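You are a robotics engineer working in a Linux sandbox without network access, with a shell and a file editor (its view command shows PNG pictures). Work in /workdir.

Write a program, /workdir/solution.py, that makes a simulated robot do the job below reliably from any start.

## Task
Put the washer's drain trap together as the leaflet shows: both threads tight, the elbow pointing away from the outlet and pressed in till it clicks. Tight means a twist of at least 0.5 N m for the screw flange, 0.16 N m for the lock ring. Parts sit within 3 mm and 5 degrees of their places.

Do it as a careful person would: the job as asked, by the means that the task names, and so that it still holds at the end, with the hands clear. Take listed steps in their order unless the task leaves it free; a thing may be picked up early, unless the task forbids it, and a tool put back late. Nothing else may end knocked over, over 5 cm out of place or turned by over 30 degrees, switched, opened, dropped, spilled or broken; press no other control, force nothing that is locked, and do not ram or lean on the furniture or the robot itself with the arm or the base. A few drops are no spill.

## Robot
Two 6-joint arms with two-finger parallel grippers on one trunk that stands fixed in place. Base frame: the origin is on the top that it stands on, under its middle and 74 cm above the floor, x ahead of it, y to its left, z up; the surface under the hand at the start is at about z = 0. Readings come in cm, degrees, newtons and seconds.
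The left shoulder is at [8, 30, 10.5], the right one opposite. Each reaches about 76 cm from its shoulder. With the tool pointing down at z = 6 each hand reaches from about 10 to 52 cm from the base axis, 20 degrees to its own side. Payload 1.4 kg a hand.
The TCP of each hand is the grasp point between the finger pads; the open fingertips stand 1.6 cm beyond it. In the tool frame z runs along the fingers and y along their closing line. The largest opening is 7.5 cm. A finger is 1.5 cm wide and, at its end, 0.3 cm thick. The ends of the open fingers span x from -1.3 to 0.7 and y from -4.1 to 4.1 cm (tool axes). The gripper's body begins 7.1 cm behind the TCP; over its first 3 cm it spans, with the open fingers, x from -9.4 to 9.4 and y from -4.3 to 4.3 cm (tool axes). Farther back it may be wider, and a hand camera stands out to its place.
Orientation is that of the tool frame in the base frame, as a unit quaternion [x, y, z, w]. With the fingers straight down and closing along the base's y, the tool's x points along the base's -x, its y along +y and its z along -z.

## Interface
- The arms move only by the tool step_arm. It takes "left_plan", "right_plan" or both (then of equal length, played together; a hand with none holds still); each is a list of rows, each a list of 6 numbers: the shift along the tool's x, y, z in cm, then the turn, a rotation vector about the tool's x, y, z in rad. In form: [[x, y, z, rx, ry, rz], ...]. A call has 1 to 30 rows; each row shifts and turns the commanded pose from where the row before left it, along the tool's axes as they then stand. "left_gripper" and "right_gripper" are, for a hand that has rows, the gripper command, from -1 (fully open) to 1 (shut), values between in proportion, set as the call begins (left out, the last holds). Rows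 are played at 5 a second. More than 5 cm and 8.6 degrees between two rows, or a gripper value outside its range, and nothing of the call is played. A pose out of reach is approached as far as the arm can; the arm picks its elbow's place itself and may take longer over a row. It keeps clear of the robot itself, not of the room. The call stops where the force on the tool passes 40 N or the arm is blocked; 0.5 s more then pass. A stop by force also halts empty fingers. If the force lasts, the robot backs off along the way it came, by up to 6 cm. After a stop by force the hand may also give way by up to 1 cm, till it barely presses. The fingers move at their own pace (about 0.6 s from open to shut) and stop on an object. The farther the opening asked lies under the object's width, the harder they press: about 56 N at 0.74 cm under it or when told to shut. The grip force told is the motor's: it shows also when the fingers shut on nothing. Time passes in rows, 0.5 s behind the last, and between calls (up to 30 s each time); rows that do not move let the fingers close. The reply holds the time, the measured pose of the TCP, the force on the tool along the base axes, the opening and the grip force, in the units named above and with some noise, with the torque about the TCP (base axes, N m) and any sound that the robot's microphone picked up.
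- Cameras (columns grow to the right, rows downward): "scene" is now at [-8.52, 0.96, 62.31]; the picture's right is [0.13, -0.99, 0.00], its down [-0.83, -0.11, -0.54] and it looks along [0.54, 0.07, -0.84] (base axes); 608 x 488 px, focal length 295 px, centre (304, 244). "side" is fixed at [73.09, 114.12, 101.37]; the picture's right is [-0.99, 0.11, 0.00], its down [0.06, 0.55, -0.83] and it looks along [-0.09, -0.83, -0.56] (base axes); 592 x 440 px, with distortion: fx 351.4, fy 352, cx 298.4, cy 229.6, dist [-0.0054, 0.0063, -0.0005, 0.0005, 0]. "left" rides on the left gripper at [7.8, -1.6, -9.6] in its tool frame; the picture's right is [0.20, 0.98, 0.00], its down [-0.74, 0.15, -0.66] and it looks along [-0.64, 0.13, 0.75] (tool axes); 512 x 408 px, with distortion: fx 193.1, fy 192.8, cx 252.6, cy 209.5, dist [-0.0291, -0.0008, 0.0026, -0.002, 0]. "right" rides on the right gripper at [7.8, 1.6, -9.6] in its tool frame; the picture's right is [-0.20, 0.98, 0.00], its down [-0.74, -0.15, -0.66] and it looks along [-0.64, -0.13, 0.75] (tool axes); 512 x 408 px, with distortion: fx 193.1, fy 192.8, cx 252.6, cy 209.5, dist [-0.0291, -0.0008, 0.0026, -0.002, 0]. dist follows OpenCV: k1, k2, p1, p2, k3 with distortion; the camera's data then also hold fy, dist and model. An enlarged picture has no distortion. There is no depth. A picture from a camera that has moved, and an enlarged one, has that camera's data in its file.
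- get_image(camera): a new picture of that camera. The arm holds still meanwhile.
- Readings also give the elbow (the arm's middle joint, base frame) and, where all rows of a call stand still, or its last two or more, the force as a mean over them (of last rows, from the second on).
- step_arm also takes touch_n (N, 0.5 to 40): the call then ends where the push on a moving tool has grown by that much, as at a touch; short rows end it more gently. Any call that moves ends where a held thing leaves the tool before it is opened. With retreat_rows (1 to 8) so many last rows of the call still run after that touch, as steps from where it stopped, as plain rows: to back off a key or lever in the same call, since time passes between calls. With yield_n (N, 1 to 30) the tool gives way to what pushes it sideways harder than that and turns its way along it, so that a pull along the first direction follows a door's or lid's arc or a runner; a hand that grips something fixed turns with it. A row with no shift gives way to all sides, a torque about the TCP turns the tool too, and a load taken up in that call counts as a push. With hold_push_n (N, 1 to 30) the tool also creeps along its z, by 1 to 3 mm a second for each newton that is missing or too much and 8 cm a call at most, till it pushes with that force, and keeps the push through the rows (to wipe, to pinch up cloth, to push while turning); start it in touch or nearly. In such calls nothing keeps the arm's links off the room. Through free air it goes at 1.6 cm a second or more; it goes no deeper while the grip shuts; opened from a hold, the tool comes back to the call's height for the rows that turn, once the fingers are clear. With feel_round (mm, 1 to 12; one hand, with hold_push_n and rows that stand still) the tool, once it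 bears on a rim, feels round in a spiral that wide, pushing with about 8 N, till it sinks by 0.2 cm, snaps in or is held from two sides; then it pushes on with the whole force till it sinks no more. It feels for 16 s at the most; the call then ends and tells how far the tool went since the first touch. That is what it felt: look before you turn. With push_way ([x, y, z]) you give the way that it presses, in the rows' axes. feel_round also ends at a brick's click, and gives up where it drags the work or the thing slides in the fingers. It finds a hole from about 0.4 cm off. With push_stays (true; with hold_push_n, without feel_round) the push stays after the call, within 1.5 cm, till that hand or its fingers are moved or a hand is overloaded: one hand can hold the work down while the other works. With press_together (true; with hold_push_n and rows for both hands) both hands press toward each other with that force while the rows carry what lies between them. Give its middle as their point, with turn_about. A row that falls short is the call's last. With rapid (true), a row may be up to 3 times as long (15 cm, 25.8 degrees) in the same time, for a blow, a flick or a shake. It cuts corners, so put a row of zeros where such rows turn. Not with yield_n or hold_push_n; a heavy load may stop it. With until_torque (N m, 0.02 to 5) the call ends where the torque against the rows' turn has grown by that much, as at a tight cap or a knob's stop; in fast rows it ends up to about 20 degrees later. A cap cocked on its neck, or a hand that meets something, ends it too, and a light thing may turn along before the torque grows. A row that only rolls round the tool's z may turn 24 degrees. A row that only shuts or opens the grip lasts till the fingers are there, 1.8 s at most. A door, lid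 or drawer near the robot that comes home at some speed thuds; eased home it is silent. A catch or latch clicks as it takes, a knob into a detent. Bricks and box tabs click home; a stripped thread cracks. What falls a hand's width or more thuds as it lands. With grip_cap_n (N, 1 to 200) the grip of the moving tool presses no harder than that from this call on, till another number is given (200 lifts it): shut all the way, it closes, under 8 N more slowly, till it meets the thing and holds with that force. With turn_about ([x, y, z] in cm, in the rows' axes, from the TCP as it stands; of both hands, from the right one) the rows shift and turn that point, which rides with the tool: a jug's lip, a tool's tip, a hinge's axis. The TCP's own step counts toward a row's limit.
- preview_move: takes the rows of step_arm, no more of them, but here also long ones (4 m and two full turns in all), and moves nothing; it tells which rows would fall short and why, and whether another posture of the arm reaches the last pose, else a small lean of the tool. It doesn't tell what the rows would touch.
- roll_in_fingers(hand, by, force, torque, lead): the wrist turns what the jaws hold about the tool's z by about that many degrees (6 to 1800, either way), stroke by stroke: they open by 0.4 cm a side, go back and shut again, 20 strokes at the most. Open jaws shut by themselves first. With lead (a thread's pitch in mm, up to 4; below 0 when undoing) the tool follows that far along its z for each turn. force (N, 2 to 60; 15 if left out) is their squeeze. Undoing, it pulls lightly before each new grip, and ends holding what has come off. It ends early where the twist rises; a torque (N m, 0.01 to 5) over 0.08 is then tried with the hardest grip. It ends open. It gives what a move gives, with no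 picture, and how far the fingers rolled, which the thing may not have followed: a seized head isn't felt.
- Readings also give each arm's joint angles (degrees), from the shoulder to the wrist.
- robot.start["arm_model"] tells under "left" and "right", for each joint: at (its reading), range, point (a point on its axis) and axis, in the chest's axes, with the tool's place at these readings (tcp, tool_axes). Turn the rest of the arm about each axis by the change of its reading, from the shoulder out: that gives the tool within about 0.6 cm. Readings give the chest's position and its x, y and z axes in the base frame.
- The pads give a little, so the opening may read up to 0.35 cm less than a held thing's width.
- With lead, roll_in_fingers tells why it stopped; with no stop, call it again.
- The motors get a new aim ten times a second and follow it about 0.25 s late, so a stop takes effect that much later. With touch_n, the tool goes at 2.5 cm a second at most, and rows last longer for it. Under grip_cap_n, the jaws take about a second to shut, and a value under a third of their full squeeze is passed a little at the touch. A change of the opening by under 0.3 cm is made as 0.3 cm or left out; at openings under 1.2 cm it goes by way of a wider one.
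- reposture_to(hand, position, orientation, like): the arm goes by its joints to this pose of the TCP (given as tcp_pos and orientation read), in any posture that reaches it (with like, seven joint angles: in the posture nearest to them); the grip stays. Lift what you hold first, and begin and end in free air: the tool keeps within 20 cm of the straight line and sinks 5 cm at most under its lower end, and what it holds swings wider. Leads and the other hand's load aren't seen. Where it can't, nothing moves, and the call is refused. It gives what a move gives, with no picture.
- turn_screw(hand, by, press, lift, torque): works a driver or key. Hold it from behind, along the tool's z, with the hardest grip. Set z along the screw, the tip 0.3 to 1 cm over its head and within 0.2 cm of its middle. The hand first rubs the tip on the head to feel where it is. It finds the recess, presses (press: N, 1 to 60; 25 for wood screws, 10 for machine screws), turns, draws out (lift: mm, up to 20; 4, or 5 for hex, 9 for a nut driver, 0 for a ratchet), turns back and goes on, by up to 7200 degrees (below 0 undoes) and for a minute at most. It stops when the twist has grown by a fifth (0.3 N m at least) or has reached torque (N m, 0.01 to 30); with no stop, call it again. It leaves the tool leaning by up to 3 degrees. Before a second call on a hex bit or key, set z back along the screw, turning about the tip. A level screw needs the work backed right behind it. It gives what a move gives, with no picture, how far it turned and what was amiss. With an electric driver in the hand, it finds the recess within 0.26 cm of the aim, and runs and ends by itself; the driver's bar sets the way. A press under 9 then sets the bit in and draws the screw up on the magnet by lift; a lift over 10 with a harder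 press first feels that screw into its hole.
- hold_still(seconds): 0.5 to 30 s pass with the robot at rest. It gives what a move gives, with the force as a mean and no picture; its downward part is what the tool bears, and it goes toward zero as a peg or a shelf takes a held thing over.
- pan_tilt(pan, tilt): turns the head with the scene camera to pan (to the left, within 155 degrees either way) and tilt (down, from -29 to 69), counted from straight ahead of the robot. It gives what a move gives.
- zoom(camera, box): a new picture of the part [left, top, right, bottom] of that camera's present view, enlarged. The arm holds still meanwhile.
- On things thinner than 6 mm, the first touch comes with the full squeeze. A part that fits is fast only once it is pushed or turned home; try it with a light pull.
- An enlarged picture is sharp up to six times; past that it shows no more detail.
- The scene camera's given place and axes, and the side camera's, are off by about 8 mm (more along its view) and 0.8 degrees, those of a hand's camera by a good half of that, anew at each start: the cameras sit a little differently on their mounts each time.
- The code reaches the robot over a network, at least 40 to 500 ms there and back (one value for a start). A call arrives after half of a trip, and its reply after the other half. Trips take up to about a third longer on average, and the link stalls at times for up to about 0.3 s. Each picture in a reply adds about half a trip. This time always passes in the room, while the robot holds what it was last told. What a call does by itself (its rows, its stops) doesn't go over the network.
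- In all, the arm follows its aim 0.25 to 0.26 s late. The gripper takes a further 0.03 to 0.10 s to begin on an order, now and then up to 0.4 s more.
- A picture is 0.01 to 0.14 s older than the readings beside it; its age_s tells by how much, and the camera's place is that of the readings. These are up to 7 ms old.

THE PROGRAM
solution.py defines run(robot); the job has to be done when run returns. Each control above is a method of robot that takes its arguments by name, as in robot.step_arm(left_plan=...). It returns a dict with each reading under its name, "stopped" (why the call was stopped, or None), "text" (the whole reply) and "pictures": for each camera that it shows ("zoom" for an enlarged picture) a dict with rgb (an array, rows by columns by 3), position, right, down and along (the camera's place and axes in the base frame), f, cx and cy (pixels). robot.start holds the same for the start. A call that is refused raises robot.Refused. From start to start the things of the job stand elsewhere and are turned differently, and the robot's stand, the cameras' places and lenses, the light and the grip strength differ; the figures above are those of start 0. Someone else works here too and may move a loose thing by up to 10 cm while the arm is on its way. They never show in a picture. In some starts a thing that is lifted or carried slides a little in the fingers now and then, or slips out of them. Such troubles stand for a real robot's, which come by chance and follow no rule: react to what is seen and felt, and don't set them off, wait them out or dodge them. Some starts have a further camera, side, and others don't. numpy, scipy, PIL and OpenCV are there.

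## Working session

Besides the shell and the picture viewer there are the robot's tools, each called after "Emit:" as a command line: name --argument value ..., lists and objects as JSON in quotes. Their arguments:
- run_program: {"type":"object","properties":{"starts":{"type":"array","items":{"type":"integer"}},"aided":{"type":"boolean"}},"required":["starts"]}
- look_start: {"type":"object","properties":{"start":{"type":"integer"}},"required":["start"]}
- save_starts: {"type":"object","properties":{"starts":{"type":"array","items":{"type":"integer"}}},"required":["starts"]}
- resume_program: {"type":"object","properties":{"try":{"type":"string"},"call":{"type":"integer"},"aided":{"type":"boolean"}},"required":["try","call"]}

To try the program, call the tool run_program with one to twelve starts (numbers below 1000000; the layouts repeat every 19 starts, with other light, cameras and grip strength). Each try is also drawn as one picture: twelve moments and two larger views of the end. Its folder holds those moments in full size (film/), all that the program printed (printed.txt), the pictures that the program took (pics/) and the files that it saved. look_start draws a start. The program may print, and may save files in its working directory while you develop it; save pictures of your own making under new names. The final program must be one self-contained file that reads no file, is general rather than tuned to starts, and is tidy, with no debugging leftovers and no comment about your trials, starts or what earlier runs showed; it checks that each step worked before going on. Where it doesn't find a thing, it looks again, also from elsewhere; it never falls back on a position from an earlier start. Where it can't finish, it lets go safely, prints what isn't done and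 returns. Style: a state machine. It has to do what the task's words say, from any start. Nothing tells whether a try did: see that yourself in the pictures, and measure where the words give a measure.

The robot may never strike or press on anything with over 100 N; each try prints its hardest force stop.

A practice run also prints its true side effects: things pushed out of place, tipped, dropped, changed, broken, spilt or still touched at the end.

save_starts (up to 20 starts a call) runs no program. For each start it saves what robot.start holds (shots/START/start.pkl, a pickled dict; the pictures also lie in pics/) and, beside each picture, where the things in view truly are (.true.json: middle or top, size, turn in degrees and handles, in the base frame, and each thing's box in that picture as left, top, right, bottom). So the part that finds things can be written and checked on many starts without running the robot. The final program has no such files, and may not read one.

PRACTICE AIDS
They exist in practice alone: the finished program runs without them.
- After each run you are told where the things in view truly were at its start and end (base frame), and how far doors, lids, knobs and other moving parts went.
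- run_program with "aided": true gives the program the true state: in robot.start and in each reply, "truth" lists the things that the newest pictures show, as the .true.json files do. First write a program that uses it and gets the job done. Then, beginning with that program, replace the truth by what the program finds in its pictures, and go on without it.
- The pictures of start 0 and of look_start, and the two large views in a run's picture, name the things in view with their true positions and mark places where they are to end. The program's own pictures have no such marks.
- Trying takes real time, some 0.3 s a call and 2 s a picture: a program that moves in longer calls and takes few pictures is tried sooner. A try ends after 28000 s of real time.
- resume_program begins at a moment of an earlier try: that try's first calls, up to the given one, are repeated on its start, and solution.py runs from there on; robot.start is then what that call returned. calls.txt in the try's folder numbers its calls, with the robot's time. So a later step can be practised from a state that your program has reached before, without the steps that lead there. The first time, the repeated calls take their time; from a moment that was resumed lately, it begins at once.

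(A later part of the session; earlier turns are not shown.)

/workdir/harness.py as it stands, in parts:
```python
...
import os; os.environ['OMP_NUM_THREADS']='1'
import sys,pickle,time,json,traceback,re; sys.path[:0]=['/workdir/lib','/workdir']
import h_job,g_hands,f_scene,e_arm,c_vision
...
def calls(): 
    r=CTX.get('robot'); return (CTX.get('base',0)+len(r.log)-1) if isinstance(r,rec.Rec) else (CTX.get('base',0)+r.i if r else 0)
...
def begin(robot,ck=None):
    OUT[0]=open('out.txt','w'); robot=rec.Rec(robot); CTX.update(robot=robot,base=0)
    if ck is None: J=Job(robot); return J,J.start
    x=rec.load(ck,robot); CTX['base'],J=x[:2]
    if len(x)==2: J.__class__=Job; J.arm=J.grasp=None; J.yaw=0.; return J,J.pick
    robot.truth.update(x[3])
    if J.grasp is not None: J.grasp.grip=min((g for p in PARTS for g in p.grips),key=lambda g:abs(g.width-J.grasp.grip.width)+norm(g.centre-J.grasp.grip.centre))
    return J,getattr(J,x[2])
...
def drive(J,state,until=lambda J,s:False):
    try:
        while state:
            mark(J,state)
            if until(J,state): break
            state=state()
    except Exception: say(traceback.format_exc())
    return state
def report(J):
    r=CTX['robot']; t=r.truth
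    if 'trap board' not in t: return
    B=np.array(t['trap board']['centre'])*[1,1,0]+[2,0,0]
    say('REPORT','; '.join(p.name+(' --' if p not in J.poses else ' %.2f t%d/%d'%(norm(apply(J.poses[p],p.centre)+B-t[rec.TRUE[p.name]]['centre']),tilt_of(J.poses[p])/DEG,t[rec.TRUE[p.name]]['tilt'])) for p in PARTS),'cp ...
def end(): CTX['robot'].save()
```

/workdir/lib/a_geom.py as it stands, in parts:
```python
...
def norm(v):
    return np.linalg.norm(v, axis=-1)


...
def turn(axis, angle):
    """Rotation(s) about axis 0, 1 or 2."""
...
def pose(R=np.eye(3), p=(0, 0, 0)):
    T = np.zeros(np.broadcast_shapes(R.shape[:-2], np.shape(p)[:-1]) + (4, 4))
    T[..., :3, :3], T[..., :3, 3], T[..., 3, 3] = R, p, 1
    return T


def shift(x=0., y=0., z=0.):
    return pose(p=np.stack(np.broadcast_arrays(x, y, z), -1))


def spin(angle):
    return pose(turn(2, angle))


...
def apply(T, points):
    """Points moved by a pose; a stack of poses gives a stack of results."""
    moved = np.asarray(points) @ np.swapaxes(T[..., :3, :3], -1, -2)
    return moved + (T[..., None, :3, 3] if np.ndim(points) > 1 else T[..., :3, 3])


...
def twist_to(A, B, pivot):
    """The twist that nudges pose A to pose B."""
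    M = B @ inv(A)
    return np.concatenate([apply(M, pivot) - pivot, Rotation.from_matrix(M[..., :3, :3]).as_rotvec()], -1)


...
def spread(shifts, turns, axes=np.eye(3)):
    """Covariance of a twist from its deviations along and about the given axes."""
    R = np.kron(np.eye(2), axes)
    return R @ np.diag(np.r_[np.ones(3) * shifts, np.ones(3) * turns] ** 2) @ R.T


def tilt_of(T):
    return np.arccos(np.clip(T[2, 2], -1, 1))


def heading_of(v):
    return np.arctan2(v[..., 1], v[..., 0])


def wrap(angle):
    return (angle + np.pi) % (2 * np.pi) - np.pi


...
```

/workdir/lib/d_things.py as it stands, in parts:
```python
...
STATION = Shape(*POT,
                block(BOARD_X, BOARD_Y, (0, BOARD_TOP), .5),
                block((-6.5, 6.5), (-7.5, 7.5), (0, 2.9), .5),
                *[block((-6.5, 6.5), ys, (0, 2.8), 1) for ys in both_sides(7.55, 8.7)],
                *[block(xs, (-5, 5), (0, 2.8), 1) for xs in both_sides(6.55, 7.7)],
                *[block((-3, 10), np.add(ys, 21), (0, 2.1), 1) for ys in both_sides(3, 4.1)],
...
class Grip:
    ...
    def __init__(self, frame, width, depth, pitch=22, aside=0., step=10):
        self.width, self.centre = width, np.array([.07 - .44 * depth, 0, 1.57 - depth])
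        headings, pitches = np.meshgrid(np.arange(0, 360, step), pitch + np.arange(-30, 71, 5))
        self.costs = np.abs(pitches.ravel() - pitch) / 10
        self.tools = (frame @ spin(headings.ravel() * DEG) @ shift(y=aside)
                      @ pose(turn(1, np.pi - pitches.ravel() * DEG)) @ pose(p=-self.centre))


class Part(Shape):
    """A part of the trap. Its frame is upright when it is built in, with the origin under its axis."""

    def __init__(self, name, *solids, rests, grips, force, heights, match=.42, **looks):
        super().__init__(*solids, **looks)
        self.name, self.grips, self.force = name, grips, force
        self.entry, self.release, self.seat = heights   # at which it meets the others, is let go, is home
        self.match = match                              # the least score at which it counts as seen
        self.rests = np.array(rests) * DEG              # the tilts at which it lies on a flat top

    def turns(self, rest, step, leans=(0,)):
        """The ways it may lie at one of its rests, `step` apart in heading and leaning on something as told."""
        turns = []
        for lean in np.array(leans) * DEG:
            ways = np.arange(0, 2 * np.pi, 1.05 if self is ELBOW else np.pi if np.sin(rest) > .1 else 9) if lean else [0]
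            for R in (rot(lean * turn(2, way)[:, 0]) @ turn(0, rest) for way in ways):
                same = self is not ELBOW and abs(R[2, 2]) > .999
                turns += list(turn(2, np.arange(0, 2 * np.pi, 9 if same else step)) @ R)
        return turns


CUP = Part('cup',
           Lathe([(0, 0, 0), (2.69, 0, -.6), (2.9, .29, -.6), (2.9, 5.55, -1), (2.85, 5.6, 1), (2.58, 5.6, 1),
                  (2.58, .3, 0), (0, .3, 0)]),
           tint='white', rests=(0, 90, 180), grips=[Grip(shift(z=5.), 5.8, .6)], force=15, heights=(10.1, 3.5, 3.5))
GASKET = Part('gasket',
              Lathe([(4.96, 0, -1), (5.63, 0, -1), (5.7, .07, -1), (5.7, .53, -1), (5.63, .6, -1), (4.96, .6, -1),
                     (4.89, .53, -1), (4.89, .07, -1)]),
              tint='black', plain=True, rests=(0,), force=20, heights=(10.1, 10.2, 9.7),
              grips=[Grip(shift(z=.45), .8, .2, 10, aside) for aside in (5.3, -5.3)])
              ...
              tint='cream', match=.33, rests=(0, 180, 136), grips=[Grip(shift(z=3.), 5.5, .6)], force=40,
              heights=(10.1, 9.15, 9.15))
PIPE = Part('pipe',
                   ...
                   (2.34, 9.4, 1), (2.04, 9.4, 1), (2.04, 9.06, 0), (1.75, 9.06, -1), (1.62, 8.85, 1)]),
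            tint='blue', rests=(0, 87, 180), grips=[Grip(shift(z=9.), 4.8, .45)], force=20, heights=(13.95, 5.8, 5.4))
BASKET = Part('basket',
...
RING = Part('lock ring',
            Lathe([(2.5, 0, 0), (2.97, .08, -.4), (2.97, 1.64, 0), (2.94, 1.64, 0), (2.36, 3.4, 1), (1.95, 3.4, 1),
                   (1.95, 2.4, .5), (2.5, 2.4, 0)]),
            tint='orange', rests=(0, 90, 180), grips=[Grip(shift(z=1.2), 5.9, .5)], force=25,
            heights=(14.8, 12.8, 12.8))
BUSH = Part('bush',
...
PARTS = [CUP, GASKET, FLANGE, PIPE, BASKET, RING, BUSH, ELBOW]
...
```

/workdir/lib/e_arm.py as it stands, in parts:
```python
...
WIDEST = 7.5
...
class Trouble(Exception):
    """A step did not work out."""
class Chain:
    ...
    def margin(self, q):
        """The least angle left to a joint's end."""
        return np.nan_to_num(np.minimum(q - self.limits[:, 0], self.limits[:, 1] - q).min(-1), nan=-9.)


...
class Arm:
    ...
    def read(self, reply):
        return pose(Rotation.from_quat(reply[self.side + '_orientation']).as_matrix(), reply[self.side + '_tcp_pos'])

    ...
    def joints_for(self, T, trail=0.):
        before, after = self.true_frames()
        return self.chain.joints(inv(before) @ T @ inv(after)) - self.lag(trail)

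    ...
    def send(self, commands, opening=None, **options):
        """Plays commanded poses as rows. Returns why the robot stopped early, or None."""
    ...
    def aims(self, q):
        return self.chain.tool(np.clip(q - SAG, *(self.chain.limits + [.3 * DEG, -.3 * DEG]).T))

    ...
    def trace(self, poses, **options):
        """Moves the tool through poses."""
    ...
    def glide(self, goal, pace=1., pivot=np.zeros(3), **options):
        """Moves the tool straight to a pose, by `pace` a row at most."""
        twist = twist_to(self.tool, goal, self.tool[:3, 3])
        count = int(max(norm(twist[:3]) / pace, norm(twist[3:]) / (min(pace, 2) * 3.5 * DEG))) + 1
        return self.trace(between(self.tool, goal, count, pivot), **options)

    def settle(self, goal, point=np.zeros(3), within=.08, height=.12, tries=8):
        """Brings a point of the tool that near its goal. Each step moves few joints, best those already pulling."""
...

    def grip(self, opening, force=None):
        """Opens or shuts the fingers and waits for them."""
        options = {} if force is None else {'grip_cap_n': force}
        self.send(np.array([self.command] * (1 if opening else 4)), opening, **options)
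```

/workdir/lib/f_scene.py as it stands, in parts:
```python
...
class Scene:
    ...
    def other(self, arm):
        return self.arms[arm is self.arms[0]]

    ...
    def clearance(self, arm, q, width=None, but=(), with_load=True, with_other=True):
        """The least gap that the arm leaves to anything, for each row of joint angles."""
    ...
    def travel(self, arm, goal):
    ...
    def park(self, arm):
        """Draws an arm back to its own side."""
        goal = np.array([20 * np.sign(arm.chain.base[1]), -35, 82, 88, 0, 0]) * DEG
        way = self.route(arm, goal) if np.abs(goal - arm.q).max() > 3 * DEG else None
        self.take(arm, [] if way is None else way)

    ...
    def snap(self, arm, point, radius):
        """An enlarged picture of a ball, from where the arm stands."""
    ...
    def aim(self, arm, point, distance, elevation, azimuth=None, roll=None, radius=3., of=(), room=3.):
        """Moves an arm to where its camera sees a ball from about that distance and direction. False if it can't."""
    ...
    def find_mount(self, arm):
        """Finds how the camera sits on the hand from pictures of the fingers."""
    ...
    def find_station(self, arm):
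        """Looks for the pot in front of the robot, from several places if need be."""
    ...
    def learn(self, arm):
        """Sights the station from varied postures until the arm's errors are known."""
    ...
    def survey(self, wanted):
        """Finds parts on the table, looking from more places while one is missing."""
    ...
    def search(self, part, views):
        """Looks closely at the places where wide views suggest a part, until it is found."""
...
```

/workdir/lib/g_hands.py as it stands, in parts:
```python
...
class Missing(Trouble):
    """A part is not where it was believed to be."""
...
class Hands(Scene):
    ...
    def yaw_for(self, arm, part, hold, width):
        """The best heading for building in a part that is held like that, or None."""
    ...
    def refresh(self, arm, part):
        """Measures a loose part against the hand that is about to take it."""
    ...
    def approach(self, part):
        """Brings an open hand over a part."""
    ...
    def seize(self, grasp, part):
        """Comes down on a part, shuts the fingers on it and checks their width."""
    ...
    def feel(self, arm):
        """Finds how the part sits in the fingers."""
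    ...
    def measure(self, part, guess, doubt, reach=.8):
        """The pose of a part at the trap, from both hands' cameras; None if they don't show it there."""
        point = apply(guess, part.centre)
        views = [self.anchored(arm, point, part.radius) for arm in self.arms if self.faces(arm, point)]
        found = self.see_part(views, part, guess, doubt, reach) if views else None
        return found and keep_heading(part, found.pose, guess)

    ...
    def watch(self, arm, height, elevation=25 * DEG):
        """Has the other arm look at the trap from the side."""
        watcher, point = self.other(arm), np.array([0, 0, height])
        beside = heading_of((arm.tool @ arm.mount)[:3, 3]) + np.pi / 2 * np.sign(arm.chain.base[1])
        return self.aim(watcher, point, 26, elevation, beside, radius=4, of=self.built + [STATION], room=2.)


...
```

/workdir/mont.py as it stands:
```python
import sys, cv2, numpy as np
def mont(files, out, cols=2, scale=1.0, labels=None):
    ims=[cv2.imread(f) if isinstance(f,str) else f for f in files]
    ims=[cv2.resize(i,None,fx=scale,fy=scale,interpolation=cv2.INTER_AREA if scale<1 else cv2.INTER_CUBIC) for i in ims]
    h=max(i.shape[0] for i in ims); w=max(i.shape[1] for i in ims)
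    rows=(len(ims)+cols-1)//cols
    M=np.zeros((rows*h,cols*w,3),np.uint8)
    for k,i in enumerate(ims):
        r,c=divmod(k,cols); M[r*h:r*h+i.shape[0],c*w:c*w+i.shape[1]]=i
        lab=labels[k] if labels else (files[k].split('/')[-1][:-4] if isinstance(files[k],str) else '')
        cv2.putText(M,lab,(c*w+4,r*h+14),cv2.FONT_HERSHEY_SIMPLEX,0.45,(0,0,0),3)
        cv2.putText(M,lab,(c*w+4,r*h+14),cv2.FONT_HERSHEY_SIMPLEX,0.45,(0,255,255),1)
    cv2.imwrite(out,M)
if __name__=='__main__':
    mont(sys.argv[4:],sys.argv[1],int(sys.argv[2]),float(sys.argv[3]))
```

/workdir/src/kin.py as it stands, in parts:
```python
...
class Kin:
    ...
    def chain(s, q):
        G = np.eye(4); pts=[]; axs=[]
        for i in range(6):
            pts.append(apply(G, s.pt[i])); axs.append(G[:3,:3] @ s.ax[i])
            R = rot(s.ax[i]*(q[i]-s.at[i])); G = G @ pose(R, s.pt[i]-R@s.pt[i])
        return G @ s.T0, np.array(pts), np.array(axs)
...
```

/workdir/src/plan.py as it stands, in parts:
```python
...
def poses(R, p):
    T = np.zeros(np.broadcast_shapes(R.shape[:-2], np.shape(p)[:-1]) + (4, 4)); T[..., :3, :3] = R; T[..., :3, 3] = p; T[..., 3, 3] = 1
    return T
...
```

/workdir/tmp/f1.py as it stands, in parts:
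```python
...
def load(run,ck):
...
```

```bash
cd /workdir; python - <<'E'
import pickle
log=pickle.load(open('runs/024_start0/log.pkl','rb'))
print([l for e in log for l in e[2]['text'].split('\n') if 'sound' in l or 'crack' in l or 'heard' in l][:3])
p='lib/d_things.py'; s=open(p).read()
old=s[s.index("        self.width, self.centre = width"):s.index("class Part(Shape)")]
new='''        self.frame, self.width, self.aside = frame, width, aside
        self.centre = np.array([.07 - .44 * depth, 0, 1.57 - depth])
        headings, pitches = np.meshgrid(np.arange(0, 360, step), pitch + np.arange(-30, 71, 5))
        self.costs = np.abs(pitches.ravel() - pitch) / 10
        self.tools = self.tool(headings.ravel() * DEG, pitches.ravel() * DEG)

    def tool(self, heading, pitch):
        return self.frame @ spin(heading) @ shift(y=self.aside) @ pose(turn(1, np.pi - pitch)) @ pose(p=-self.centre)


'''
s=s.replace(old,new)
s=s.replace("heights, match=.42, **looks):","heights, match=.42, twist=0., **looks):")
s=s.replace("        self.match = match ","        self.twist = twist                              # N m to which its thread is drawn up\n        self.match = match ")
s=s.replace("heights=(10.1, 9.15, 9.15))","twist=.75, heights=(10.1, 9.5, 9.1))")
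s=s.replace("heights=(13.95, 5.8, 5.4))","heights=(13.9, 5.6, 5.35))")
s=s.replace("heights=(14.8, 12.8, 12.8))","twist=.22, heights=(14.75, 12.8, 12.4))")
open(p,'w').write(s)
E
cat > lib/h_job.py <<'E'
from g_hands import *


# --------------------------------------------------------------------------------------------------------------- job

class Job(Hands):
    """The state machine. Each state is a method that returns the next one."""

    def __init__(self, robot):
        super().__init__(robot)
        self.arm, self.grasp, self.yaw = None, None, 0.

    @property
    def part(self):
        return PARTS[len(self.built)]

    def start(self):
        for arm in self.arms:
            arm.glide(pose(turn(1, -15 * DEG) @ arm.tool[:3, :3], arm.tool[:3, 3] + [-3, 0, 7]), 2.)
        for arm in self.arms:
            self.find_mount(arm)
        self.park(self.arms[1])
        self.find_station(self.arms[0])
        for arm in self.arms:
            self.learn(arm)
            self.park(arm)
        return self.look_round

    def look_round(self):
        self.survey(PARTS)
        return self.pick

    def find_again(self):
        arm, part = self.arm, self.part
        last = apply(self.poses.pop(part), part.centre)
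        arm.glide(shift(z=max(13 - arm.tool[2, 3], 1)) @ arm.tool, 1.5)
        self.keep_above = 11.
        if self.aim(arm, last, 30, 70 * DEG, radius=8, of=[STATION] + PARTS):
            self.search(part, [self.snap(arm, last, 18)])
        if part not in self.poses:
            self.survey([part])
        self.keep_above = 0.
        return self.pick

    def pick(self):
        part = self.part
        self.grasp = self.approach(part)
        self.arm = arm = self.grasp.arm
        try:
            self.refresh(arm, part)
            self.seize(self.grasp, part)
        except Missing:
            return self.find_again
        arm.glide(shift(z=3.5) @ arm.tool, .7)
        self.feel(arm)
        return self.carry

    def tool_for(self, height):
        return shift(z=height) @ spin(self.yaw) @ inv(self.arm.hold)

    def carry(self):
        arm, part = self.arm, self.part
        self.yaw = self.yaw_for(arm, part, arm.hold, arm.width)
        self.travel(arm, arm.joints_for(self.tool_for(part.entry + 2)))
        self.feel(arm)
        self.watch(arm, part.entry)
        return self.align

    def gauge(self):
        arm = self.arm
        found = self.measure(self.part, arm.tool @ arm.hold, spread(.2, 2 * DEG))
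        if found is None:
            raise Missing('the %s is not in the fingers' % self.part.name)
        arm.hold = inv(arm.tool) @ found
        return found

    def align(self):
        part = self.part
        for _ in range(6):
            T = self.gauge()
            if T[2, 3] < part.entry + .8 and norm(T[:2, 3]) < .1 and tilt_of(T) < 1.5 * DEG:
                break
            self.move_to(part.entry + .45)
        return self.insert

    def move_to(self, height, within=.07):
        arm = self.arm
        if (arm.tool @ arm.hold)[2, 3] > height + .9:
            arm.glide(self.tool_for(height + .4), .5, arm.hold[:3, 3])
        arm.settle(self.tool_for(height), arm.hold[:3, 3], within, .25)

    def insert(self):
        arm, part = self.arm, self.part
        if part is CUP:
            self.move_to(part.release + 1.3)
            self.gauge()
            self.move_to(part.release + .7)
        elif part is not GASKET:
            arm.glide(self.tool_for(max(part.entry - .8, part.release - .3)), .3, touching=True)
            if self.gauge()[2, 3] > part.entry - .25:
                arm.glide(shift(z=.7) @ arm.tool, .4)
                return self.align
        if (arm.tool @ arm.hold)[2, 3] > part.release + .15:
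            arm.glide(self.tool_for(part.release - .1), .4, touching=True)
            self.gauge()
        return self.let_go

    def let_go(self):
        arm, part = self.arm, self.part
        T = arm.tool @ arm.hold
        arm.relax()
        arm.grip(WIDEST if part.twist else arm.width + .8)
        self.poses[part], arm.load = shift(z=T[2, 3] if part.twist else part.seat) @ spin(self.yaw), None
        return self.screw if part.twist else self.withdraw

    def sweep(self, height):
        """The pitch that allows the widest stroke round a part on the trap, and that stroke's headings."""
        arm, part = self.arm, self.part
        headings, best = heading_of(-arm.base) + np.arange(90, -91, -3) * DEG, (0., [])
        for pitch in np.array([22, 27, 17, 32]) * DEG:
            q = arm.joints_for(shift(z=height) @ part.grips[0].tool(headings, pitch))
            free = arm.chain.margin(q) > 5 * DEG
            free[free] = self.clearance(arm, q[free], WIDEST, [part]) > .4
            for run in np.split(np.arange(len(free)), np.flatnonzero(~free)):
                if free[run].sum() > len(best[1]) + 3:
                    best = pitch, headings[run[free[run]]]
        return best

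    def screw(self):
        arm, part = self.arm, self.part
        grip, height, turned = part.grips[0], self.poses[part][2, 3], 0.
        self.park(self.other(arm))
        pitch, headings = self.sweep(height)
        for _ in range(16):
            level = max(height - .2 * turned / (2 * np.pi), part.seat)
            now = heading_of(arm.tool[:3, 1]) - np.pi / 2
            back = np.linspace(headings[0] - wrap(headings[0] - now) % (2 * np.pi), headings[0], 14)[1:]
            first = shift(z=level) @ grip.tool(headings[0], pitch)
            arm.trace(shift(z=level + .1) @ grip.tool(back, pitch))
            arm.settle(first, grip.centre, .2, .25, 4)
            arm.grip(0, part.force)
            first = arm.tool
            stopped = arm.trace(spin(headings[1:] - headings[0]) @ first, touching=True, until_torque=part.twist)
            turned -= twist_to(first, arm.tool, np.zeros(3))[5]
            if stopped:
                return self.tighten
            arm.relax()
            arm.grip(WIDEST)
        raise Trouble('the thread of the %s does not take' % part.name)

    def tighten(self):
        arm, part = self.arm, self.part
        for _ in range(12):
            arm.lean(spin(-1 * DEG))
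            if arm.reply[arm.side + '_torque'][2] > part.twist + .15:
                break
        arm.relax()
        arm.grip(WIDEST)
        self.poses[part] = shift(z=part.seat)
        return self.withdraw

    def withdraw(self):
        arm = self.arm
        arm.glide(shift(z=max(4., 12.5 - arm.tool[2, 3])) @ arm.tool, .7)
        return self.check

    def check(self):
        part = self.part
        self.poses[part] = self.measure(part, self.poses[part], spread(.2, 2 * DEG))
        self.built.append(part)
        return self.pick
E
python - <<'E'
p='/workdir/lib/e_arm.py'; s=open(p).read()
s=s.replace('''    def grip(self, opening''','''    def lean(self, motion):
        """Moves the command alone, by a motion in the station's frame, and so changes how the tool presses."""
        frame = self.read(self.reply) @ inv(self.tool)
        return self.send(np.array([frame @ motion @ inv(frame) @ self.command] * 3))

    def relax(self):
        """Takes the motors' pull off the joints, so that the hand stays put when it lets go."""
        self.send(self.aims(self.q + np.clip(self.pull, -.4 * self.friction, .4 * self.friction))[None])

    def grip(self, opening''')
open(p,'w').write(s)
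p='/workdir/lib/h_job.py'; s=open(p).read()
s=s.replace("back = np.linspace(headings[0] - wrap(headings[0] - now) % (2 * np.pi), headings[0], 14)[1:]","back = np.linspace(headings.mean() + wrap(now - headings.mean()), headings[0], 14)[1:]")
open(p,'w').write(s)
E
cat > solution.py <<'E'
import sys; sys.path.insert(0,'/workdir')
from harness import *
def run(robot):
    J,s=begin(robot,'/workdir/runs/020_start0/ck_0279_flange_insert.pkl')
    drive(J,s,lambda J,s: J.part is RING and s.__name__=='screw' or calls()>800); report(J)
    end()
E
cat > show.sh <<'E'
#!/bin/bash
# show.sh RUN [from] : condensed log (drops single settle steps and station fits)
grep -v 'fit station' runs/$1/out.txt | awk -v f=${2:-0} '{n=$0; sub(/^[^#]*#/,"",n); n+=0; if (n>=f || n==0) print}' | awk '{ if ($0 ~ / n1  tool/ && $0 !~ /\] [a-z]/) {c++; last=$0} else { if (c) print last " (x" c ")"; c=0; print } }' | cut -c1-${3:-210}
E
chmod +x show.sh
```

```text
[]
```

Emit:
resume_program --try "020_start0" --call 279 --aided true

```text
start 0: the program ran to its end; ended at 692 s after 292 calls; force stops 0; side effects: none; picture: runs/025_start0/film.png
truly, at the start (base frame, cm): water seal cup middle [44.9, -10.6, 3.7], turned 0.0 degrees; flange gasket middle [40.0, 28.0, 2.4], turned -90.0 degrees; odour pipe middle [40.5, -20.3, 5.6], turned -37.0 degrees; lint basket middle [25.0, 19.5, 3.6], turned -90.0 degrees; rubber bush middle [13.9, 19.7, 1.1], turned -38.0 degrees; screw flange middle [28.5, -15.8, 3.3], turned -90.0 degrees; lock ring middle [21.9, 32.3, 2.6], turned -96.0 degrees; hose elbow middle [16.3, 5.0, 1.7], turned 36.0 degrees; yellow t-shirt middle [35.0, -48.1, 0.2], its own corners (two of the hem, then the upper outer ends) [[51.7, -25.0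, 0.2], [18.4, -25.0, 0.2], [9.8, -59.6, 0.3], [60.2, -59.6, 0.3]], the middle of its top edge [35.0, -68.4, 0.2], 100% lying open; trap pot middle [36.5, 7.6, 5.5], turned -90.0 degrees; trap board middle [34.5, 7.0, 1.5], turned -90.0 degrees; trap leaflet middle [62.7, 10.8, 13.3], turned -94.0 degrees
truly, at the end (base frame, cm): water seal cup middle [36.5, 6.9, 6.3], turned 10.0 degrees; flange gasket middle [36.5, 7.0, 10.0], turned -47.0 degrees; odour pipe middle [36.4, 7.0, 10.0], turned 3.0 degrees; lint basket middle [36.3, 7.0, 13.7], turned -126.0 degrees; rubber bush middle [13.9, 19.7, 1.1], turned -38.0 degrees; screw flange middle [36.5, 7.0, 11.5], turned -75.0 degrees; lock ring middle [36.5, 7.0, 15.3], turned -94.0 degrees; hose elbow middle [16.3, 5.0, 1.7], turned 36.0 degrees; trap pot middle [36.5, 7.6, 5.5], turned -91.0 degrees; trap board middle [34.5, 7.0, 1.5], turned -90.0 degrees; trap leaflet middle [62.7, 10.8, 13.3], turned -94.0 degrees
```

```bash
cd /workdir; ./show.sh 025_start0 315
```

```text
  #315 r n1  tool(-0.61 0.07 12.92 t152.7@-9 y-9) w5.54 g34 F[4.1 6.  4.7] M[-0.32  0.25 -0.02]  (x1)
  #316 r n1 open7.5  tool(-0.60 0.07 12.97 t152.7@-9 y-9) w7.50 g0 F[ 0.9  0.2 -0.1] M[ 0.01 -0.02 -0.04] 
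  #317 r n13  tool(0.12 -0.97 13.34 t153.5@106 y107) w7.50 g0 F[-6.6 -6.  -4.3] M[-0.01 -0.07 -0.04] 
  #318 r n1  tool(0.07 -0.70 13.23 t152.7@108 y108) w7.50 g0 F[-5.9 -4.3 -0.8] M[-0.07  0.01 -0.05]  (x1)
  #319 r n4 open0.0 {'grip_cap_n': 40} tool(0.12 -0.54 13.13 t152.4@107 y107) w5.43 g33 F[-0.8  0.2  2.9] M[-0.25 -0.08 -0.03] 
  #321 r n39 {'until_torque': 0.75} tool(-0.53 0.01 13.06 t152.2@-8 y-9) w5.43 g33 F[-3.6 -7.  -0.3] M[-0.24  0.24  0.19] 
  #322 r n1  tool(-0.49 0.04 13.02 t152.1@-9 y-9) w5.43 g33 F[2.  3.4 3.2] M[-0.39  0.34  0.  ]  (x1)
  #323 r n1 open7.5  tool(-0.49 0.03 13.00 t152.2@-9 y-10) w7.50 g0 F[-0.7 -0.2 -0.8] M[ 0.   -0.01  0.02] 
  #324 r n13  tool(0.13 -0.99 13.32 t153.4@106 y106) w7.50 g0 F[-5.9 -4.9 -3.2] M[-0.01 -0.09 -0.05] 
  #328 r n1  tool(0.10 -0.66 12.65 t152.3@108 y109) w7.50 g0 F[-5.2 -3.  -3.2] M[ 0.02 -0.05 -0.01]  (x4)
  #329 r n4 open0.0 {'grip_cap_n': 40} tool(0.11 -0.65 12.68 t152.3@108 y108) w5.54 g33 F[-1.1 -0.6  0. ] M[-0.12  0.08  0.01] 
  #331 r n39 {'until_torque': 0.75} tool(-0.66 0.02 12.66 t152.2@-8 y-9) w5.54 g34 F[-1.9 -6.6  0.9] M[-0.18  0.22  0.15] 
  #332 r n1  tool(-0.62 0.07 12.60 t152.1@-9 y-9) w5.54 g33 F[3.6 5.4 4.5] M[-0.19  0.23  0.02]  (x1)
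  #333 r n1 open7.5  tool(-0.61 0.05 12.65 t152.1@-9 y-9) w7.50 g0 F[ 0.2 -0.3 -0.9] M[-0.01  0.01 -0.01] 
  #334 r n13  tool(0.25 -0.86 12.92 t153.4@106 y107) w7.50 g0 F[-7.  -5.5 -3.9] M[-0.05 -0.06 -0.04] 
  #336 r n1  tool(0.02 -0.69 12.98 t152.5@108 y109) w7.50 g0 F[-3.2 -1.7 -0.7] M[-0.05  0.06 -0.01]  (x2)
  #337 r n4 open0.0 {'grip_cap_n': 40} tool(0.10 -0.59 13.00 t152.4@108 y108) w5.43 g33 F[-2.1 -0.5 -0.2] M[-0.04  0.    0.01] 
  #338 r n39 {'until_torque': 0.75} tool(-0.16 -0.59 13.04 t151.3@78 y77) w5.43 g33 F[-1.  -0.5 -1.1] M[-0.06  0.31  0.11] stopped in row 12 (right hand): the torque grew by the amount asked; the commanded pose
== #338 flange tighten cpu2
  #339 r n3  tool(-0.15 -0.58 13.04 t151.3@78 y77) w5.43 g34 F[1.9 0.7 0.4] M[-0.12  0.33  0.15] 
  #340 r n3  tool(-0.18 -0.54 13.05 t151.2@78 y77) w5.43 g33 F[5.2 2.6 3.7] M[-0.17  0.37  0.37] 
  #341 r n3  tool(-0.16 -0.54 13.05 t151.2@79 y77) w5.43 g34 F[4.1 3.9 4. ] M[-0.17  0.42  0.55] 
  #342 r n3  tool(-0.14 -0.55 13.05 t151.2@78 y76) w5.43 g34 F[4.9 2.5 3.5] M[-0.08  0.42  0.64] 
  #343 r n3  tool(-0.12 -0.54 13.04 t151.2@78 y76) w5.43 g34 F[3.4 1.1 2.6] M[-0.1  0.4  0.8] 
  #344 r n3  tool(-0.11 -0.54 13.03 t151.1@78 y76) w5.43 g34 F[5.4 2.1 3.1] M[-0.09  0.43  1.04] 
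  #345 r n1  tool(-0.18 -0.57 13.01 t151.3@78 y76) w5.43 g34 F[3.1 2.  0.9] M[-0.05  0.31  0.21]  (x1)
  #346 r n1 open7.5  tool(-0.20 -0.55 13.02 t151.3@78 y76) w7.50 g0 F[-1.2 -1.9 -1. ] M[ 0.02 -0.01  0.04] 
== #346 flange withdraw cpu2
  #347 r n6  tool(-0.13 -0.42 17.12 t151.1@78 y76) w7.50 g0 F[-5.3 -5.4 -4.1] M[ 0.07 -0.04  0.01] 
== #347 flange check cpu2
  #348 fit flange v1 s0.44 e33 sh1.00 (-0.03 -0.14 8.95 t1.5@-101 y0) c[-0.04 -0.2  11.35] from(0.00 0.00 9.10 t0.0@0 y0) TRUE [ 0.   0.  11.5] t0 y-75.0
== #348 pipe pick cpu2
  #349 r n10  tool(3.30 -27.28 20.27 t143.7@11 y10) w7.50 g0 F[3.6 1.2 3.7] M[-0.03  0.05  0.04] 
  #350 fit pipe v1 s0.66 e69 sh0.98 (4.42 -27.37 0.96 t0.2@98 y-0) c[  4.42 -27.35   5.66] from(4.04 -27.22 0.83 t0.4@-2 y-0) TRUE [  4.  -27.3   5.6] t0 y-37.0
  #351 r n7 open6.4  tool(3.89 -27.44 13.99 t143.3@10 y9) w6.38 g0 F[2.1 0.  1.9] M[0.01 0.1  0.09] 
  #352 fit pipe v1 s0.64 e58 sh1.00 (4.35 -27.34 0.93 t0.5@90 y-0) c[  4.35 -27.29   5.63] from(4.42 -27.37 0.96 t0.2@98 y-0) TRUE [  4.  -27.3   5.6] t0 y-37.0
  #353 r n3  tool(3.95 -27.37 12.71 t142.8@10 y9) w6.38 g0 F[ 2.6 -0.4  2.2] M[0.02 0.07 0.04] 
  #361 r n1  tool(3.79 -27.31 12.64 t142.9@10 y9) w6.38 g0 F[0.9 1.1 0.2] M[ 0.05 -0.02 -0.05]  (x8)
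  #362 r n4  tool(3.97 -27.27 11.52 t142.9@10 y9) w6.38 g0 F[ 0.2 -0.4  2.8] M[-0.01  0.07  0.06] 
  #370 r n1  tool(3.84 -27.33 11.03 t143.3@10 y9) w6.38 g0 F[4.4 1.4 2.1] M[ 0.   -0.05 -0.03]  (x8)
  #371 r n4 open0.0 {'grip_cap_n': 20} tool(3.72 -27.36 11.02 t143.4@10 y9) w4.68 g16 F[3.6 2.3 1.4] M[-0.02 -0.01 -0.08] 
  #372 r n6  tool(3.94 -27.58 14.46 t143.8@9 y8) w4.68 g16 F[-0.4 -0.2 -3.1] M[ 0.   -0.09 -0.06] 
  #373 fit pipe v1 s0.53 e40 sh0.96 (4.37 -27.69 4.32 t1.3@68 y-0) c[  4.41 -27.6    9.02] from(4.52 -27.64 4.36 t1.0@71 y-0) TRUE [  4.1 -27.6   9.1] t1 y-37.0
== #373 pipe carry cpu3
  #374 r n15  tool(2.26 -3.59 26.71 t140.9@46 y46) w4.68 g17 F[-5.6 -4.3 -6.6] M[ 0.05 -0.09 -0.08] 
  #375 r n2  tool(-0.16 -0.32 25.88 t143.1@51 y51) w4.68 g17 F[-4.4 -5.1 -5.5] M[ 0.05 -0.09  0.01] 
  #376 fit pipe v1 s0.54 e41 sh0.96 (0.10 0.09 15.74 t0.2@-10 y40) c[ 0.11  0.09 20.44] from(0.20 0.12 15.77 t0.1@-136 y40) TRUE [-0.2  0.  20.4] t0 y3.0
  #377 l n9  tool(-7.50 12.77 21.78 t130.2@-65 y-126) w0.06 g0 F[1.2 2.6 2.5] M[0.11 0.05 0.02] 
== #377 pipe align cpu3
  #379 fit pipe v2 s0.49 e33 sh0.95 (-0.26 -0.20 15.52 t0.9@-37 y40) c[-0.21 -0.24 20.22] from(0.10 0.09 15.74 t0.2@-10 y40) TRUE [-0.2 -0.1 20.4] t0 y3.0
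  #380 r n2  tool(-0.34 -0.18 24.26 t145.3@51 y50) w4.68 g17 F[5.3 6.6 4.5] M[-0.05  0.09  0.05] 
  #388 r n1  tool(-0.07 0.15 24.78 t143.2@49 y48) w4.68 g17 F[-0.8 -1.4 -3.2] M[ 0.02 -0.01 -0.03]  (x8)
  #390 fit pipe v2 s0.46 e29 sh0.96 (0.28 0.23 14.61 t1.1@155 y40) c[ 0.21  0.27 19.31] from(0.16 0.25 14.51 t0.3@-157 y40) TRUE [ 0.2  0.5 19.6] t1 y3.0
  #394 r n1  tool(-0.30 0.05 24.82 t143.4@50 y48) w4.68 g17 F[2.2 2.4 1.2] M[-0.05  0.04 -0.1 ]  (x4)
  #396 fit pipe v2 s0.50 e34 sh0.95 (0.04 0.09 14.66 t0.6@160 y40) c[-0.    0.1  19.36] from(-0.02 -0.04 14.47 t1.2@128 y40) TRUE [ 0.   0.3 19.5] t1 y3.0
== #396 pipe insert cpu5
  #397 r n6  tool(-0.12 -0.04 22.82 t144.5@50 y49) w4.68 g16 F[4.1 5.9 4.6] M[-0.06  0.    0.01] 
  #399 fit pipe v2 s0.48 e31 sh0.90 (-0.07 -0.12 12.77 t1.4@52 y41) c[ 0.   -0.02 17.47] from(0.05 -0.14 12.63 t1.0@64 y41) TRUE [ 0.   0.2 17.5] t1 y3.0
  #400 r n19  tool(-0.21 -0.19 15.59 t143.9@51 y51) w4.68 g16 F[4.1 4.6 3.3] M[-0.1   0.01  0.02] 
  #402 fit pipe v2 s0.46 e32 sh0.66 (-0.17 -0.21 5.54 t0.6@67 y41) c[-0.15 -0.16 10.24] from(-0.10 -0.17 5.55 t0.8@43 y41) TRUE [ 0.   0.1 10.3] t0 y3.0
== #402 pipe let_go cpu6
  #403 r n1  tool(-0.22 -0.21 15.64 t143.7@51 y50) w4.68 g16 F[ 0.   0.2 -1.4] M[ 0.01 -0.01 -0.04]  (x1)
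  #404 r n1 open5.5  tool(-0.21 -0.20 15.61 t143.6@51 y50) w5.46 g0 F[-1.1 -0.3 -1.3] M[-0.01  0.01 -0.06] 
== #404 pipe withdraw cpu6
  #405 r n6  tool(-0.08 -0.05 19.97 t143.1@51 y50) w5.46 g0 F[-6.1 -6.3 -4.5] M[ 0.06 -0.03 -0.04] 
== #405 pipe check cpu6
  #407 fit pipe v2 s0.49 e55 sh0.73 (-0.00 0.09 5.34 t1.2@8 y40) c[ 0.09  0.11 10.04] from(0.00 0.00 5.35 t0.0@0 y40) TRUE [-0.1  0.1 10. ] t0 y3.0
== #407 basket pick cpu6
  #408 r n21  tool(-12.10 -43.67 30.16 t132.7@-20 y-23) w5.46 g0 F[0.6 0.  2.4] M[ 0.02 -0.06  0.04] 
  #409 l n7  tool(-12.18 12.48 14.85 t158.7@-24 y-26) w0.06 g0 F[ 2.8 -0.2  2.6] M[-0.02  0.1  -0.04] 
  #410 fit basket v1 s0.75 e62 sh0.94 (-11.21 13.10 0.72 t1.3@-85 y0) c[-11.21  13.04   3.37] from(-11.67 12.51 0.75 t1.1@-27 y0) TRUE [-11.5  12.5   3.6] t0 y-90.0
  #411 l n7 open5.5  tool(-11.71 13.13 8.71 t158.2@-18 y-16) w5.52 g0 F[-1.  -2.   1.9] M[-0.01  0.09  0.  ] 
  #412 fit basket v1 s0.69 e50 sh0.93 (-11.36 12.54 0.70 t0.7@-25 y0) c[-11.33  12.53   3.35] from(-11.21 13.10 0.72 t1.3@-85 y0) TRUE [-11.5  12.5   3.6] t0 y-90.0
  #413 l n3  tool(-11.41 12.77 7.30 t157.8@-19 y-17) w5.52 g0 F[1.3 1.4 1.9] M[ 0.1   0.02 -0.01] 
  #415 l n1  tool(-11.87 12.64 6.91 t158.6@-21 y-23) w5.52 g0 F[ 1.1 -2.1  1.9] M[0.02 0.01 0.06]  (x2)
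  #416 l n3  tool(-11.40 12.63 6.18 t158.0@-20 y-19) w5.52 g0 F[ 0.1 -0.4  1.9] M[ 0.    0.08 -0.02] 
  #419 l n1  tool(-11.76 12.67 5.48 t158.7@-19 y-17) w5.52 g0 F[1.9 0.8 2.6] M[0.01 0.09 0.02]  (x3)
  #420 l n4 open0.0 {'grip_cap_n': 12} tool(-11.78 12.68 5.36 t158.7@-19 y-17) w3.81 g15 F[ 1.3 -0.1  1.9] M[0.01 0.11 0.03] 
  #421 l n6  tool(-11.55 12.72 9.06 t157.9@-19 y-17) w3.81 g15 F[-0.8 -0.4 -3.4] M[-0.07 -0.03  0.02] 
  #422 fit basket v1 s0.51 e30 sh0.92 (-11.25 12.68 4.39 t0.7@-86 y-1) c[-11.24  12.64   7.04] from(-11.06 12.57 4.41 t0.4@-107 y-1) TRUE [-11.4  12.6   7.3] t1 y-91.0
== #422 basket carry cpu7
  #423 l n3  tool(-9.06 11.61 13.21 t152.4@-21 y-17) w3.81 g15 F[-0.7  2.7 -3. ] M[-0.1  -0.03  0.03] 
  #424 l n10  tool(-1.48 2.11 24.16 t152.1@-37 y-37) w3.81 g15 F[-3.   3.  -5.9] M[-0.05 -0.06  0.1 ] 
  #425 l n2  tool(-0.06 0.53 21.37 t157.6@-39 y-37) w3.81 g16 F[-3.7  4.  -5.5] M[ 0.   -0.03  0.05] 
  #426 fit basket v1 s0.51 e31 sh0.92 (0.26 0.27 16.79 t0.1@-79 y-20) c[ 0.26  0.27 19.44] from(0.26 0.31 16.70 t0.5@-157 y-20) TRUE [ 0.1  0.4 19.7] t1 y-110.0
  #427 r n13  tool(-6.04 -11.51 24.18 t131.7@75 y99) w5.46 g0 F[-2.9 -1.8 -2.1] M[-0.09  0.08 -0.11] 
== #427 basket align cpu7
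  #429 fit basket v2 s0.57 e35 sh0.92 (0.11 0.27 16.99 t0.6@86 y-20) c[ 0.11  0.3  19.64] from(0.26 0.27 16.79 t0.1@-79 y-20) TRUE [ 0.   0.3 19.8] t1 y-110.0
  #430 l n3  tool(0.02 0.27 20.37 t157.8@-37 y-33) w3.81 g14 F[ 5.2 -3.1  4.1] M[ 0.01  0.08 -0.1 ] 
  #431 l n1  tool(-0.22 0.01 19.92 t158.0@-38 y-34) w3.81 g15 F[ 3.9 -2.6  2.9] M[0.01 0.1  0.  ]  (x1)
  #433 fit basket v2 s0.58 e38 sh0.93 (0.15 -0.17 15.36 t1.0@-163 y-21) c[ 0.11 -0.19 18.01] from(-0.05 -0.04 15.34 t0.3@-93 y-21) TRUE [ 0.  -0.2 18.2] t2 y-111.0
  #441 l n1  tool(-0.20 0.02 19.89 t157.4@-37 y-32) w3.81 g15 F[ 2.9 -2.4  1.9] M[ 0.02 -0.03 -0.04]  (x8)
  #443 fit basket v2 s0.51 e30 sh0.93 (0.21 -0.29 15.28 t3.5@157 y-20) c[ 0.05 -0.23 17.92] from(0.11 -0.11 15.28 t1.3@-177 y-20) TRUE [ 0.  -0.2 18.1] t2 y-110.0
  #451 l n1  tool(-0.26 0.21 19.73 t158.3@-36 y-32) w3.81 g15 F[-3.2  1.8 -3.5] M[-0.02  0.03  0.04]  (x8)
  #453 fit basket v2 s0.56 e35 sh0.92 (0.24 0.07 15.22 t1.0@146 y-19) c[ 0.2   0.09 17.87] from(0.02 -0.02 15.09 t2.6@160 y-19) TRUE [ 0.   0.1 18. ] t1 y-110.0
  #456 l n1  tool(-0.42 0.16 19.77 t158.4@-38 y-35) w3.81 g15 F[-1.7  0.9 -2.3] M[-0.04 -0.08  0.06]  (x3)
  #458 fit basket v2 s0.53 e32 sh0.92 (-0.25 -0.16 15.18 t2.0@155 y-19) c[-0.33 -0.12 17.83] from(0.00 0.02 15.22 t1.0@115 y-19) TRUE [-0.4  0.  18. ] t1 y-110.0
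  #466 l n1  tool(-0.11 0.36 19.64 t159.2@-38 y-35) w3.81 g14 F[-2.9  2.4 -2.2] M[-0.02 -0.08  0.04]  (x8)
  #468 fit basket v2 s0.56 e35 sh0.91 (0.16 0.28 15.06 t0.5@6 y-19) c[ 0.19  0.28 17.71] from(-0.00 0.09 15.06 t1.2@158 y-19) TRUE [ 0.   0.2 17.9] t1 y-110.0
  #473 l n1  tool(-0.26 0.04 19.83 t158.9@-39 y-36) w3.81 g15 F[-1.8  1.9 -3. ] M[-0.05  0.    0.04]  (x5)
== #473 basket insert cpu11
  #474 l n5  tool(-0.08 0.07 18.64 t159.0@-36 y-31) w3.81 g15 F[ 6.4 -3.1  4. ] M[ 0.05  0.07 -0.09] 
  #476 fit basket v2 s0.58 e37 sh0.92 (0.40 0.05 14.08 t0.7@-94 y-20) c[ 0.4   0.01 16.73] from(0.25 0.04 14.08 t0.8@-116 y-20) TRUE [ 0.2 -0.1 16.9] t2 y-111.0
  #477 l n6  tool(-0.59 0.41 17.86 t157.0@-36 y-30) w3.81 g15 F[ 3.1 -0.2  7.2] M[ 0.02 -0.02 -0.11] 
  #479 fit basket v2 s0.48 e25 sh0.80 (-0.36 -0.04 13.25 t4.8@136 y-21) c[-0.52  0.12 15.89] from(-0.03 0.32 13.29 t1.7@171 y-21) TRUE [-0.2  0.1 16.1] t15 y-112.0
== #479 basket let_go cpu12
  #480 l n1  tool(-0.65 0.35 17.77 t157.1@-36 y-31) w3.81 g15 F[-1.6  2.2 -0.1] M[-0.1  -0.04  0.03]  (x1)
  #481 l n1 open4.6  tool(-0.65 0.35 17.77 t157.1@-36 y-31) w4.59 g0 F[-0.4  1.7 -0.9] M[ 0.02  0.02 -0.03] 
== #481 basket withdraw cpu12
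  #482 l n6  tool(-0.60 0.26 22.17 t156.0@-36 y-31) w4.59 g0 F[-4.2  3.  -4.2] M[-0.06 -0.05  0.07] 
== #482 basket check cpu12
  #484 fit basket v2 s0.41 e16 sh0.66 (0.05 -0.12 11.08 t0.2@107 y-20) c[ 0.04 -0.11 13.73] from(0.00 0.00 11.00 t0.0@0 y-20) TRUE [-0.4  0.3 15.6] t19 y-115.0
== #484 lockring pick cpu12
  #485 r n13  tool(-11.87 -43.78 30.24 t132.9@-19 y-22) w5.46 g0 F[0.2 0.5 2. ] M[-0.03 -0.09  0.03] 
  #486 l n14  tool(-14.83 26.20 12.72 t159.0@-36 y-32) w4.59 g0 F[ 1.1 -1.4  2.8] M[0.01 0.05 0.05] 
  #487 fit lock ring v1 s0.49 e39 sh1.00 (-14.71 25.47 1.11 t1.3@-47 y0) c[-14.68  25.44   2.8 ] from(-14.59 25.80 1.00 t1.2@-65 y-0) TRUE [-14.6  25.3   2.6] t0 y-96.0
  #488 l n7 open7.5  tool(-14.81 26.00 6.63 t158.9@-38 y-36) w7.50 g0 F[-0.7  1.1  2.1] M[0.06 0.11 0.01] 
  #489 fit lock ring v1 s0.48 e36 sh1.00 (-14.62 25.50 1.04 t1.1@-59 y-0) c[-14.6   25.48   2.74] from(-14.71 25.47 1.11 t1.3@-47 y0) TRUE [-14.6  25.3   2.6] t0 y-96.0
  #490 l n3  tool(-14.66 25.92 5.15 t158.4@-38 y-35) w7.50 g0 F[-0.6  1.8  1.4] M[-0.02  0.06 -0.07] 
  #495 l n1  tool(-15.02 25.87 4.70 t159.2@-40 y-40) w7.50 g0 F[-1.9 -2.7 -2. ] M[ 0.09 -0.06  0.05]  (x5)
  #496 l n3  tool(-14.53 25.95 4.05 t158.2@-38 y-34) w7.50 g0 F[-0.5  1.1  2.6] M[-0.05  0.04 -0.05] 
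  #499 l n1  tool(-15.00 25.79 3.10 t158.6@-39 y-37) w7.50 g0 F[0.3 0.8 3.4] M[0.01 0.05 0.01]  (x3)
  #500 l n4 open0.0 {'grip_cap_n': 25} tool(-15.02 25.79 3.06 t158.7@-39 y-38) w5.85 g21 F[-1.3 -1.3  2.2] M[ 0.07 -0.02  0.05] 
  #501 l n5  tool(-14.82 25.83 6.57 t158.4@-38 y-35) w5.85 g21 F[-0.1 -2.1 -3.7] M[-0.02 -0.07  0.09] 
  #502 fit lock ring v1 s0.43 e27 sh0.97 (-14.47 25.60 4.51 t1.0@-68 y-0) c[-14.46  25.57   6.21] from(-14.40 25.56 4.56 t1.2@-89 y-0) TRUE [-14.4  25.5   6.2] t0 y-96.0
== #502 lockring carry cpu13
  #503 l n4  tool(-11.02 27.89 11.25 t150.9@-17 y7) w5.85 g21 F[-0.5 -0.7 -2.1] M[-0.07  0.05 -0.04] 
  #504 l n20  tool(2.08 3.24 29.04 t135.1@-36 y-36) w5.85 g21 F[-3.4  1.9 -4.8] M[-0.03 -0.1  -0.07] 
  #505 l n6  tool(-0.02 0.28 19.09 t156.5@-39 y-37) w5.85 g21 F[0.7 1.2 1.4] M[-0.09 -0.04  0.02] 
  #506 fit lock ring v1 s0.45 e29 sh0.96 (0.36 -0.00 16.98 t0.9@140 y-0) c[ 0.34  0.02 18.68] from(0.35 -0.01 17.04 t1.0@147 y-0) TRUE [ 0.2  0.1 18.7] t1 y-96.0
  #507 r n12  tool(-3.35 -12.76 21.49 t129.8@77 y131) w5.46 g0 F[ 0.7 -0.5  1.6] M[-0.1  -0.03 -0.04] 
== #507 lockring align cpu14
  #509 fit lock ring v2 s0.45 e23 sh0.96 (0.13 0.09 16.77 t1.3@-178 y-0) c[ 0.09  0.09 18.47] from(0.36 -0.00 16.98 t0.9@140 y-0) TRUE [ 0.1  0.3 18.6] t1 y-96.0
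  #510 l n3  tool(-0.21 0.51 18.21 t157.8@-38 y-36) w5.85 g22 F[-1.4 -0.7  4.8] M[ 0.06  0.   -0.05] 
  #518 l n1  tool(-0.15 0.54 18.07 t158.5@-39 y-36) w5.85 g21 F[-4.5  4.   2.9] M[0.09 0.1  0.02]  (x8)
  #520 fit lock ring v2 s0.41 e21 sh0.96 (0.11 0.19 15.89 t1.1@-107 y-1) c[ 0.1   0.16 17.59] from(0.03 0.25 15.86 t1.1@-108 y-1) TRUE [ 0.2  0.3 17.7] t1 y-97.0
  #528 l n1  tool(-0.10 0.60 17.99 t158.7@-39 y-35) w5.85 g21 F[-1.6  2.   6.2] M[0.13 0.11 0.06]  (x8)
  #530 fit lock ring v2 s0.42 e21 sh0.96 (0.16 0.30 15.80 t1.5@-102 y-2) c[ 0.15  0.26 17.5 ] from(0.12 0.30 15.80 t1.5@-106 y-2) TRUE [ 0.2  0.4 17.6] t1 y-98.0
  #538 l n1  tool(-0.16 0.56 17.95 t158.9@-39 y-36) w5.85 g21 F[-2.5  3.   4. ] M[0.05 0.05 0.03]  (x8)
  #540 fit lock ring v2 s0.42 e22 sh0.96 (0.12 0.29 15.77 t1.6@-76 y-1) c[ 0.13  0.25 17.47] from(0.06 0.27 15.74 t1.3@-86 y-1) TRUE [ 0.2  0.4 17.6] t2 y-97.0
  #548 l n1  tool(-0.32 0.34 17.72 t158.6@-42 y-43) w5.85 g21 F[ 2.9 -3.2  2.9] M[0.01 0.09 0.03]  (x8)
  #550 fit lock ring v2 s0.43 e23 sh0.97 (-0.09 0.01 15.59 t1.3@-18 y-1) c[-0.06  0.   17.29] from(-0.14 0.08 15.50 t1.2@-21 y-1) TRUE [ 0.1  0.  17.3] t1 y-95.0
  #558 l n1  tool(-0.15 0.28 17.38 t158.2@-41 y-40) w5.80 g21 F[ 1.6 -0.1 -0.6] M[-0.03  0.01  0.02]  (x8)
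  #560 fit lock ring v2 s0.48 e30 sh0.96 (0.21 -0.13 15.24 t0.7@-77 y-1) c[ 0.21 -0.15 16.94] from(0.08 -0.02 15.25 t0.9@-44 y-1) TRUE [ 0.3 -0.1 17. ] t1 y-95.0
  #563 l n1  tool(-0.28 0.36 17.48 t158.1@-41 y-39) w5.80 g21 F[ 3.2 -3.3  2. ] M[-0.04 -0.04  0.06]  (x3)
== #563 lockring insert cpu17
  #564 l n5  tool(-0.22 0.31 16.21 t157.9@-40 y-39) w5.80 g21 F[ 3.9 -3.5  3.9] M[ 0.01  0.1  -0.1 ] 
  #566 fit lock ring v2 s0.45 e28 sh0.96 (0.17 -0.09 14.10 t0.2@-84 y-1) c[ 0.17 -0.1  15.8 ] from(0.07 -0.06 14.08 t0.5@-94 y-1) TRUE [ 0.2 -0.1 15.9] t0 y-94.0
  #567 l n4  tool(-0.19 0.41 16.01 t156.4@-39 y-37) w5.80 g22 F[ 4.  -2.6  6.9] M[ 0.07  0.19 -0.07] 
  #569 fit lock ring v2 s0.44 e27 sh0.96 (0.23 -0.06 13.93 t1.4@149 y-0) c[ 0.19 -0.04 15.63] from(0.19 -0.02 13.92 t1.3@153 y-0) TRUE [ 0.2  0.  15.6] t1 y-93.0
== #569 lockring let_go cpu18
  #570 l n1  tool(-0.20 0.43 15.96 t156.3@-39 y-37) w5.80 g21 F[-2.2  2.1 -3.2] M[-0.04 -0.04 -0.02]  (x1)
  #571 l n1 open7.5  tool(-0.20 0.43 15.96 t156.3@-39 y-37) w7.50 g0 F[-0.6  0.2 -0.9] M[-0.01  0.04  0.  ] 
== #571 lockring screw cpu18
REPORT cup 0.15 t0/0; gasket 0.21 t0/0; flange 0.25 t1/0; pipe 0.22 t1/0; basket 0.27 t0/0; lock ring 0.33 t0/0; bush 0.07 t1/0; elbow 0.21 t96/97 cpu18
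```

```bash
cd /workdir
d=runs/025_start0/dbg; python mont.py tmp/m.png 3 1 $d/0422* $d/0468* $d/0479* $d/0502* $d/0560*  $d/0484*_1.jpg
```

```text
(no output)
```

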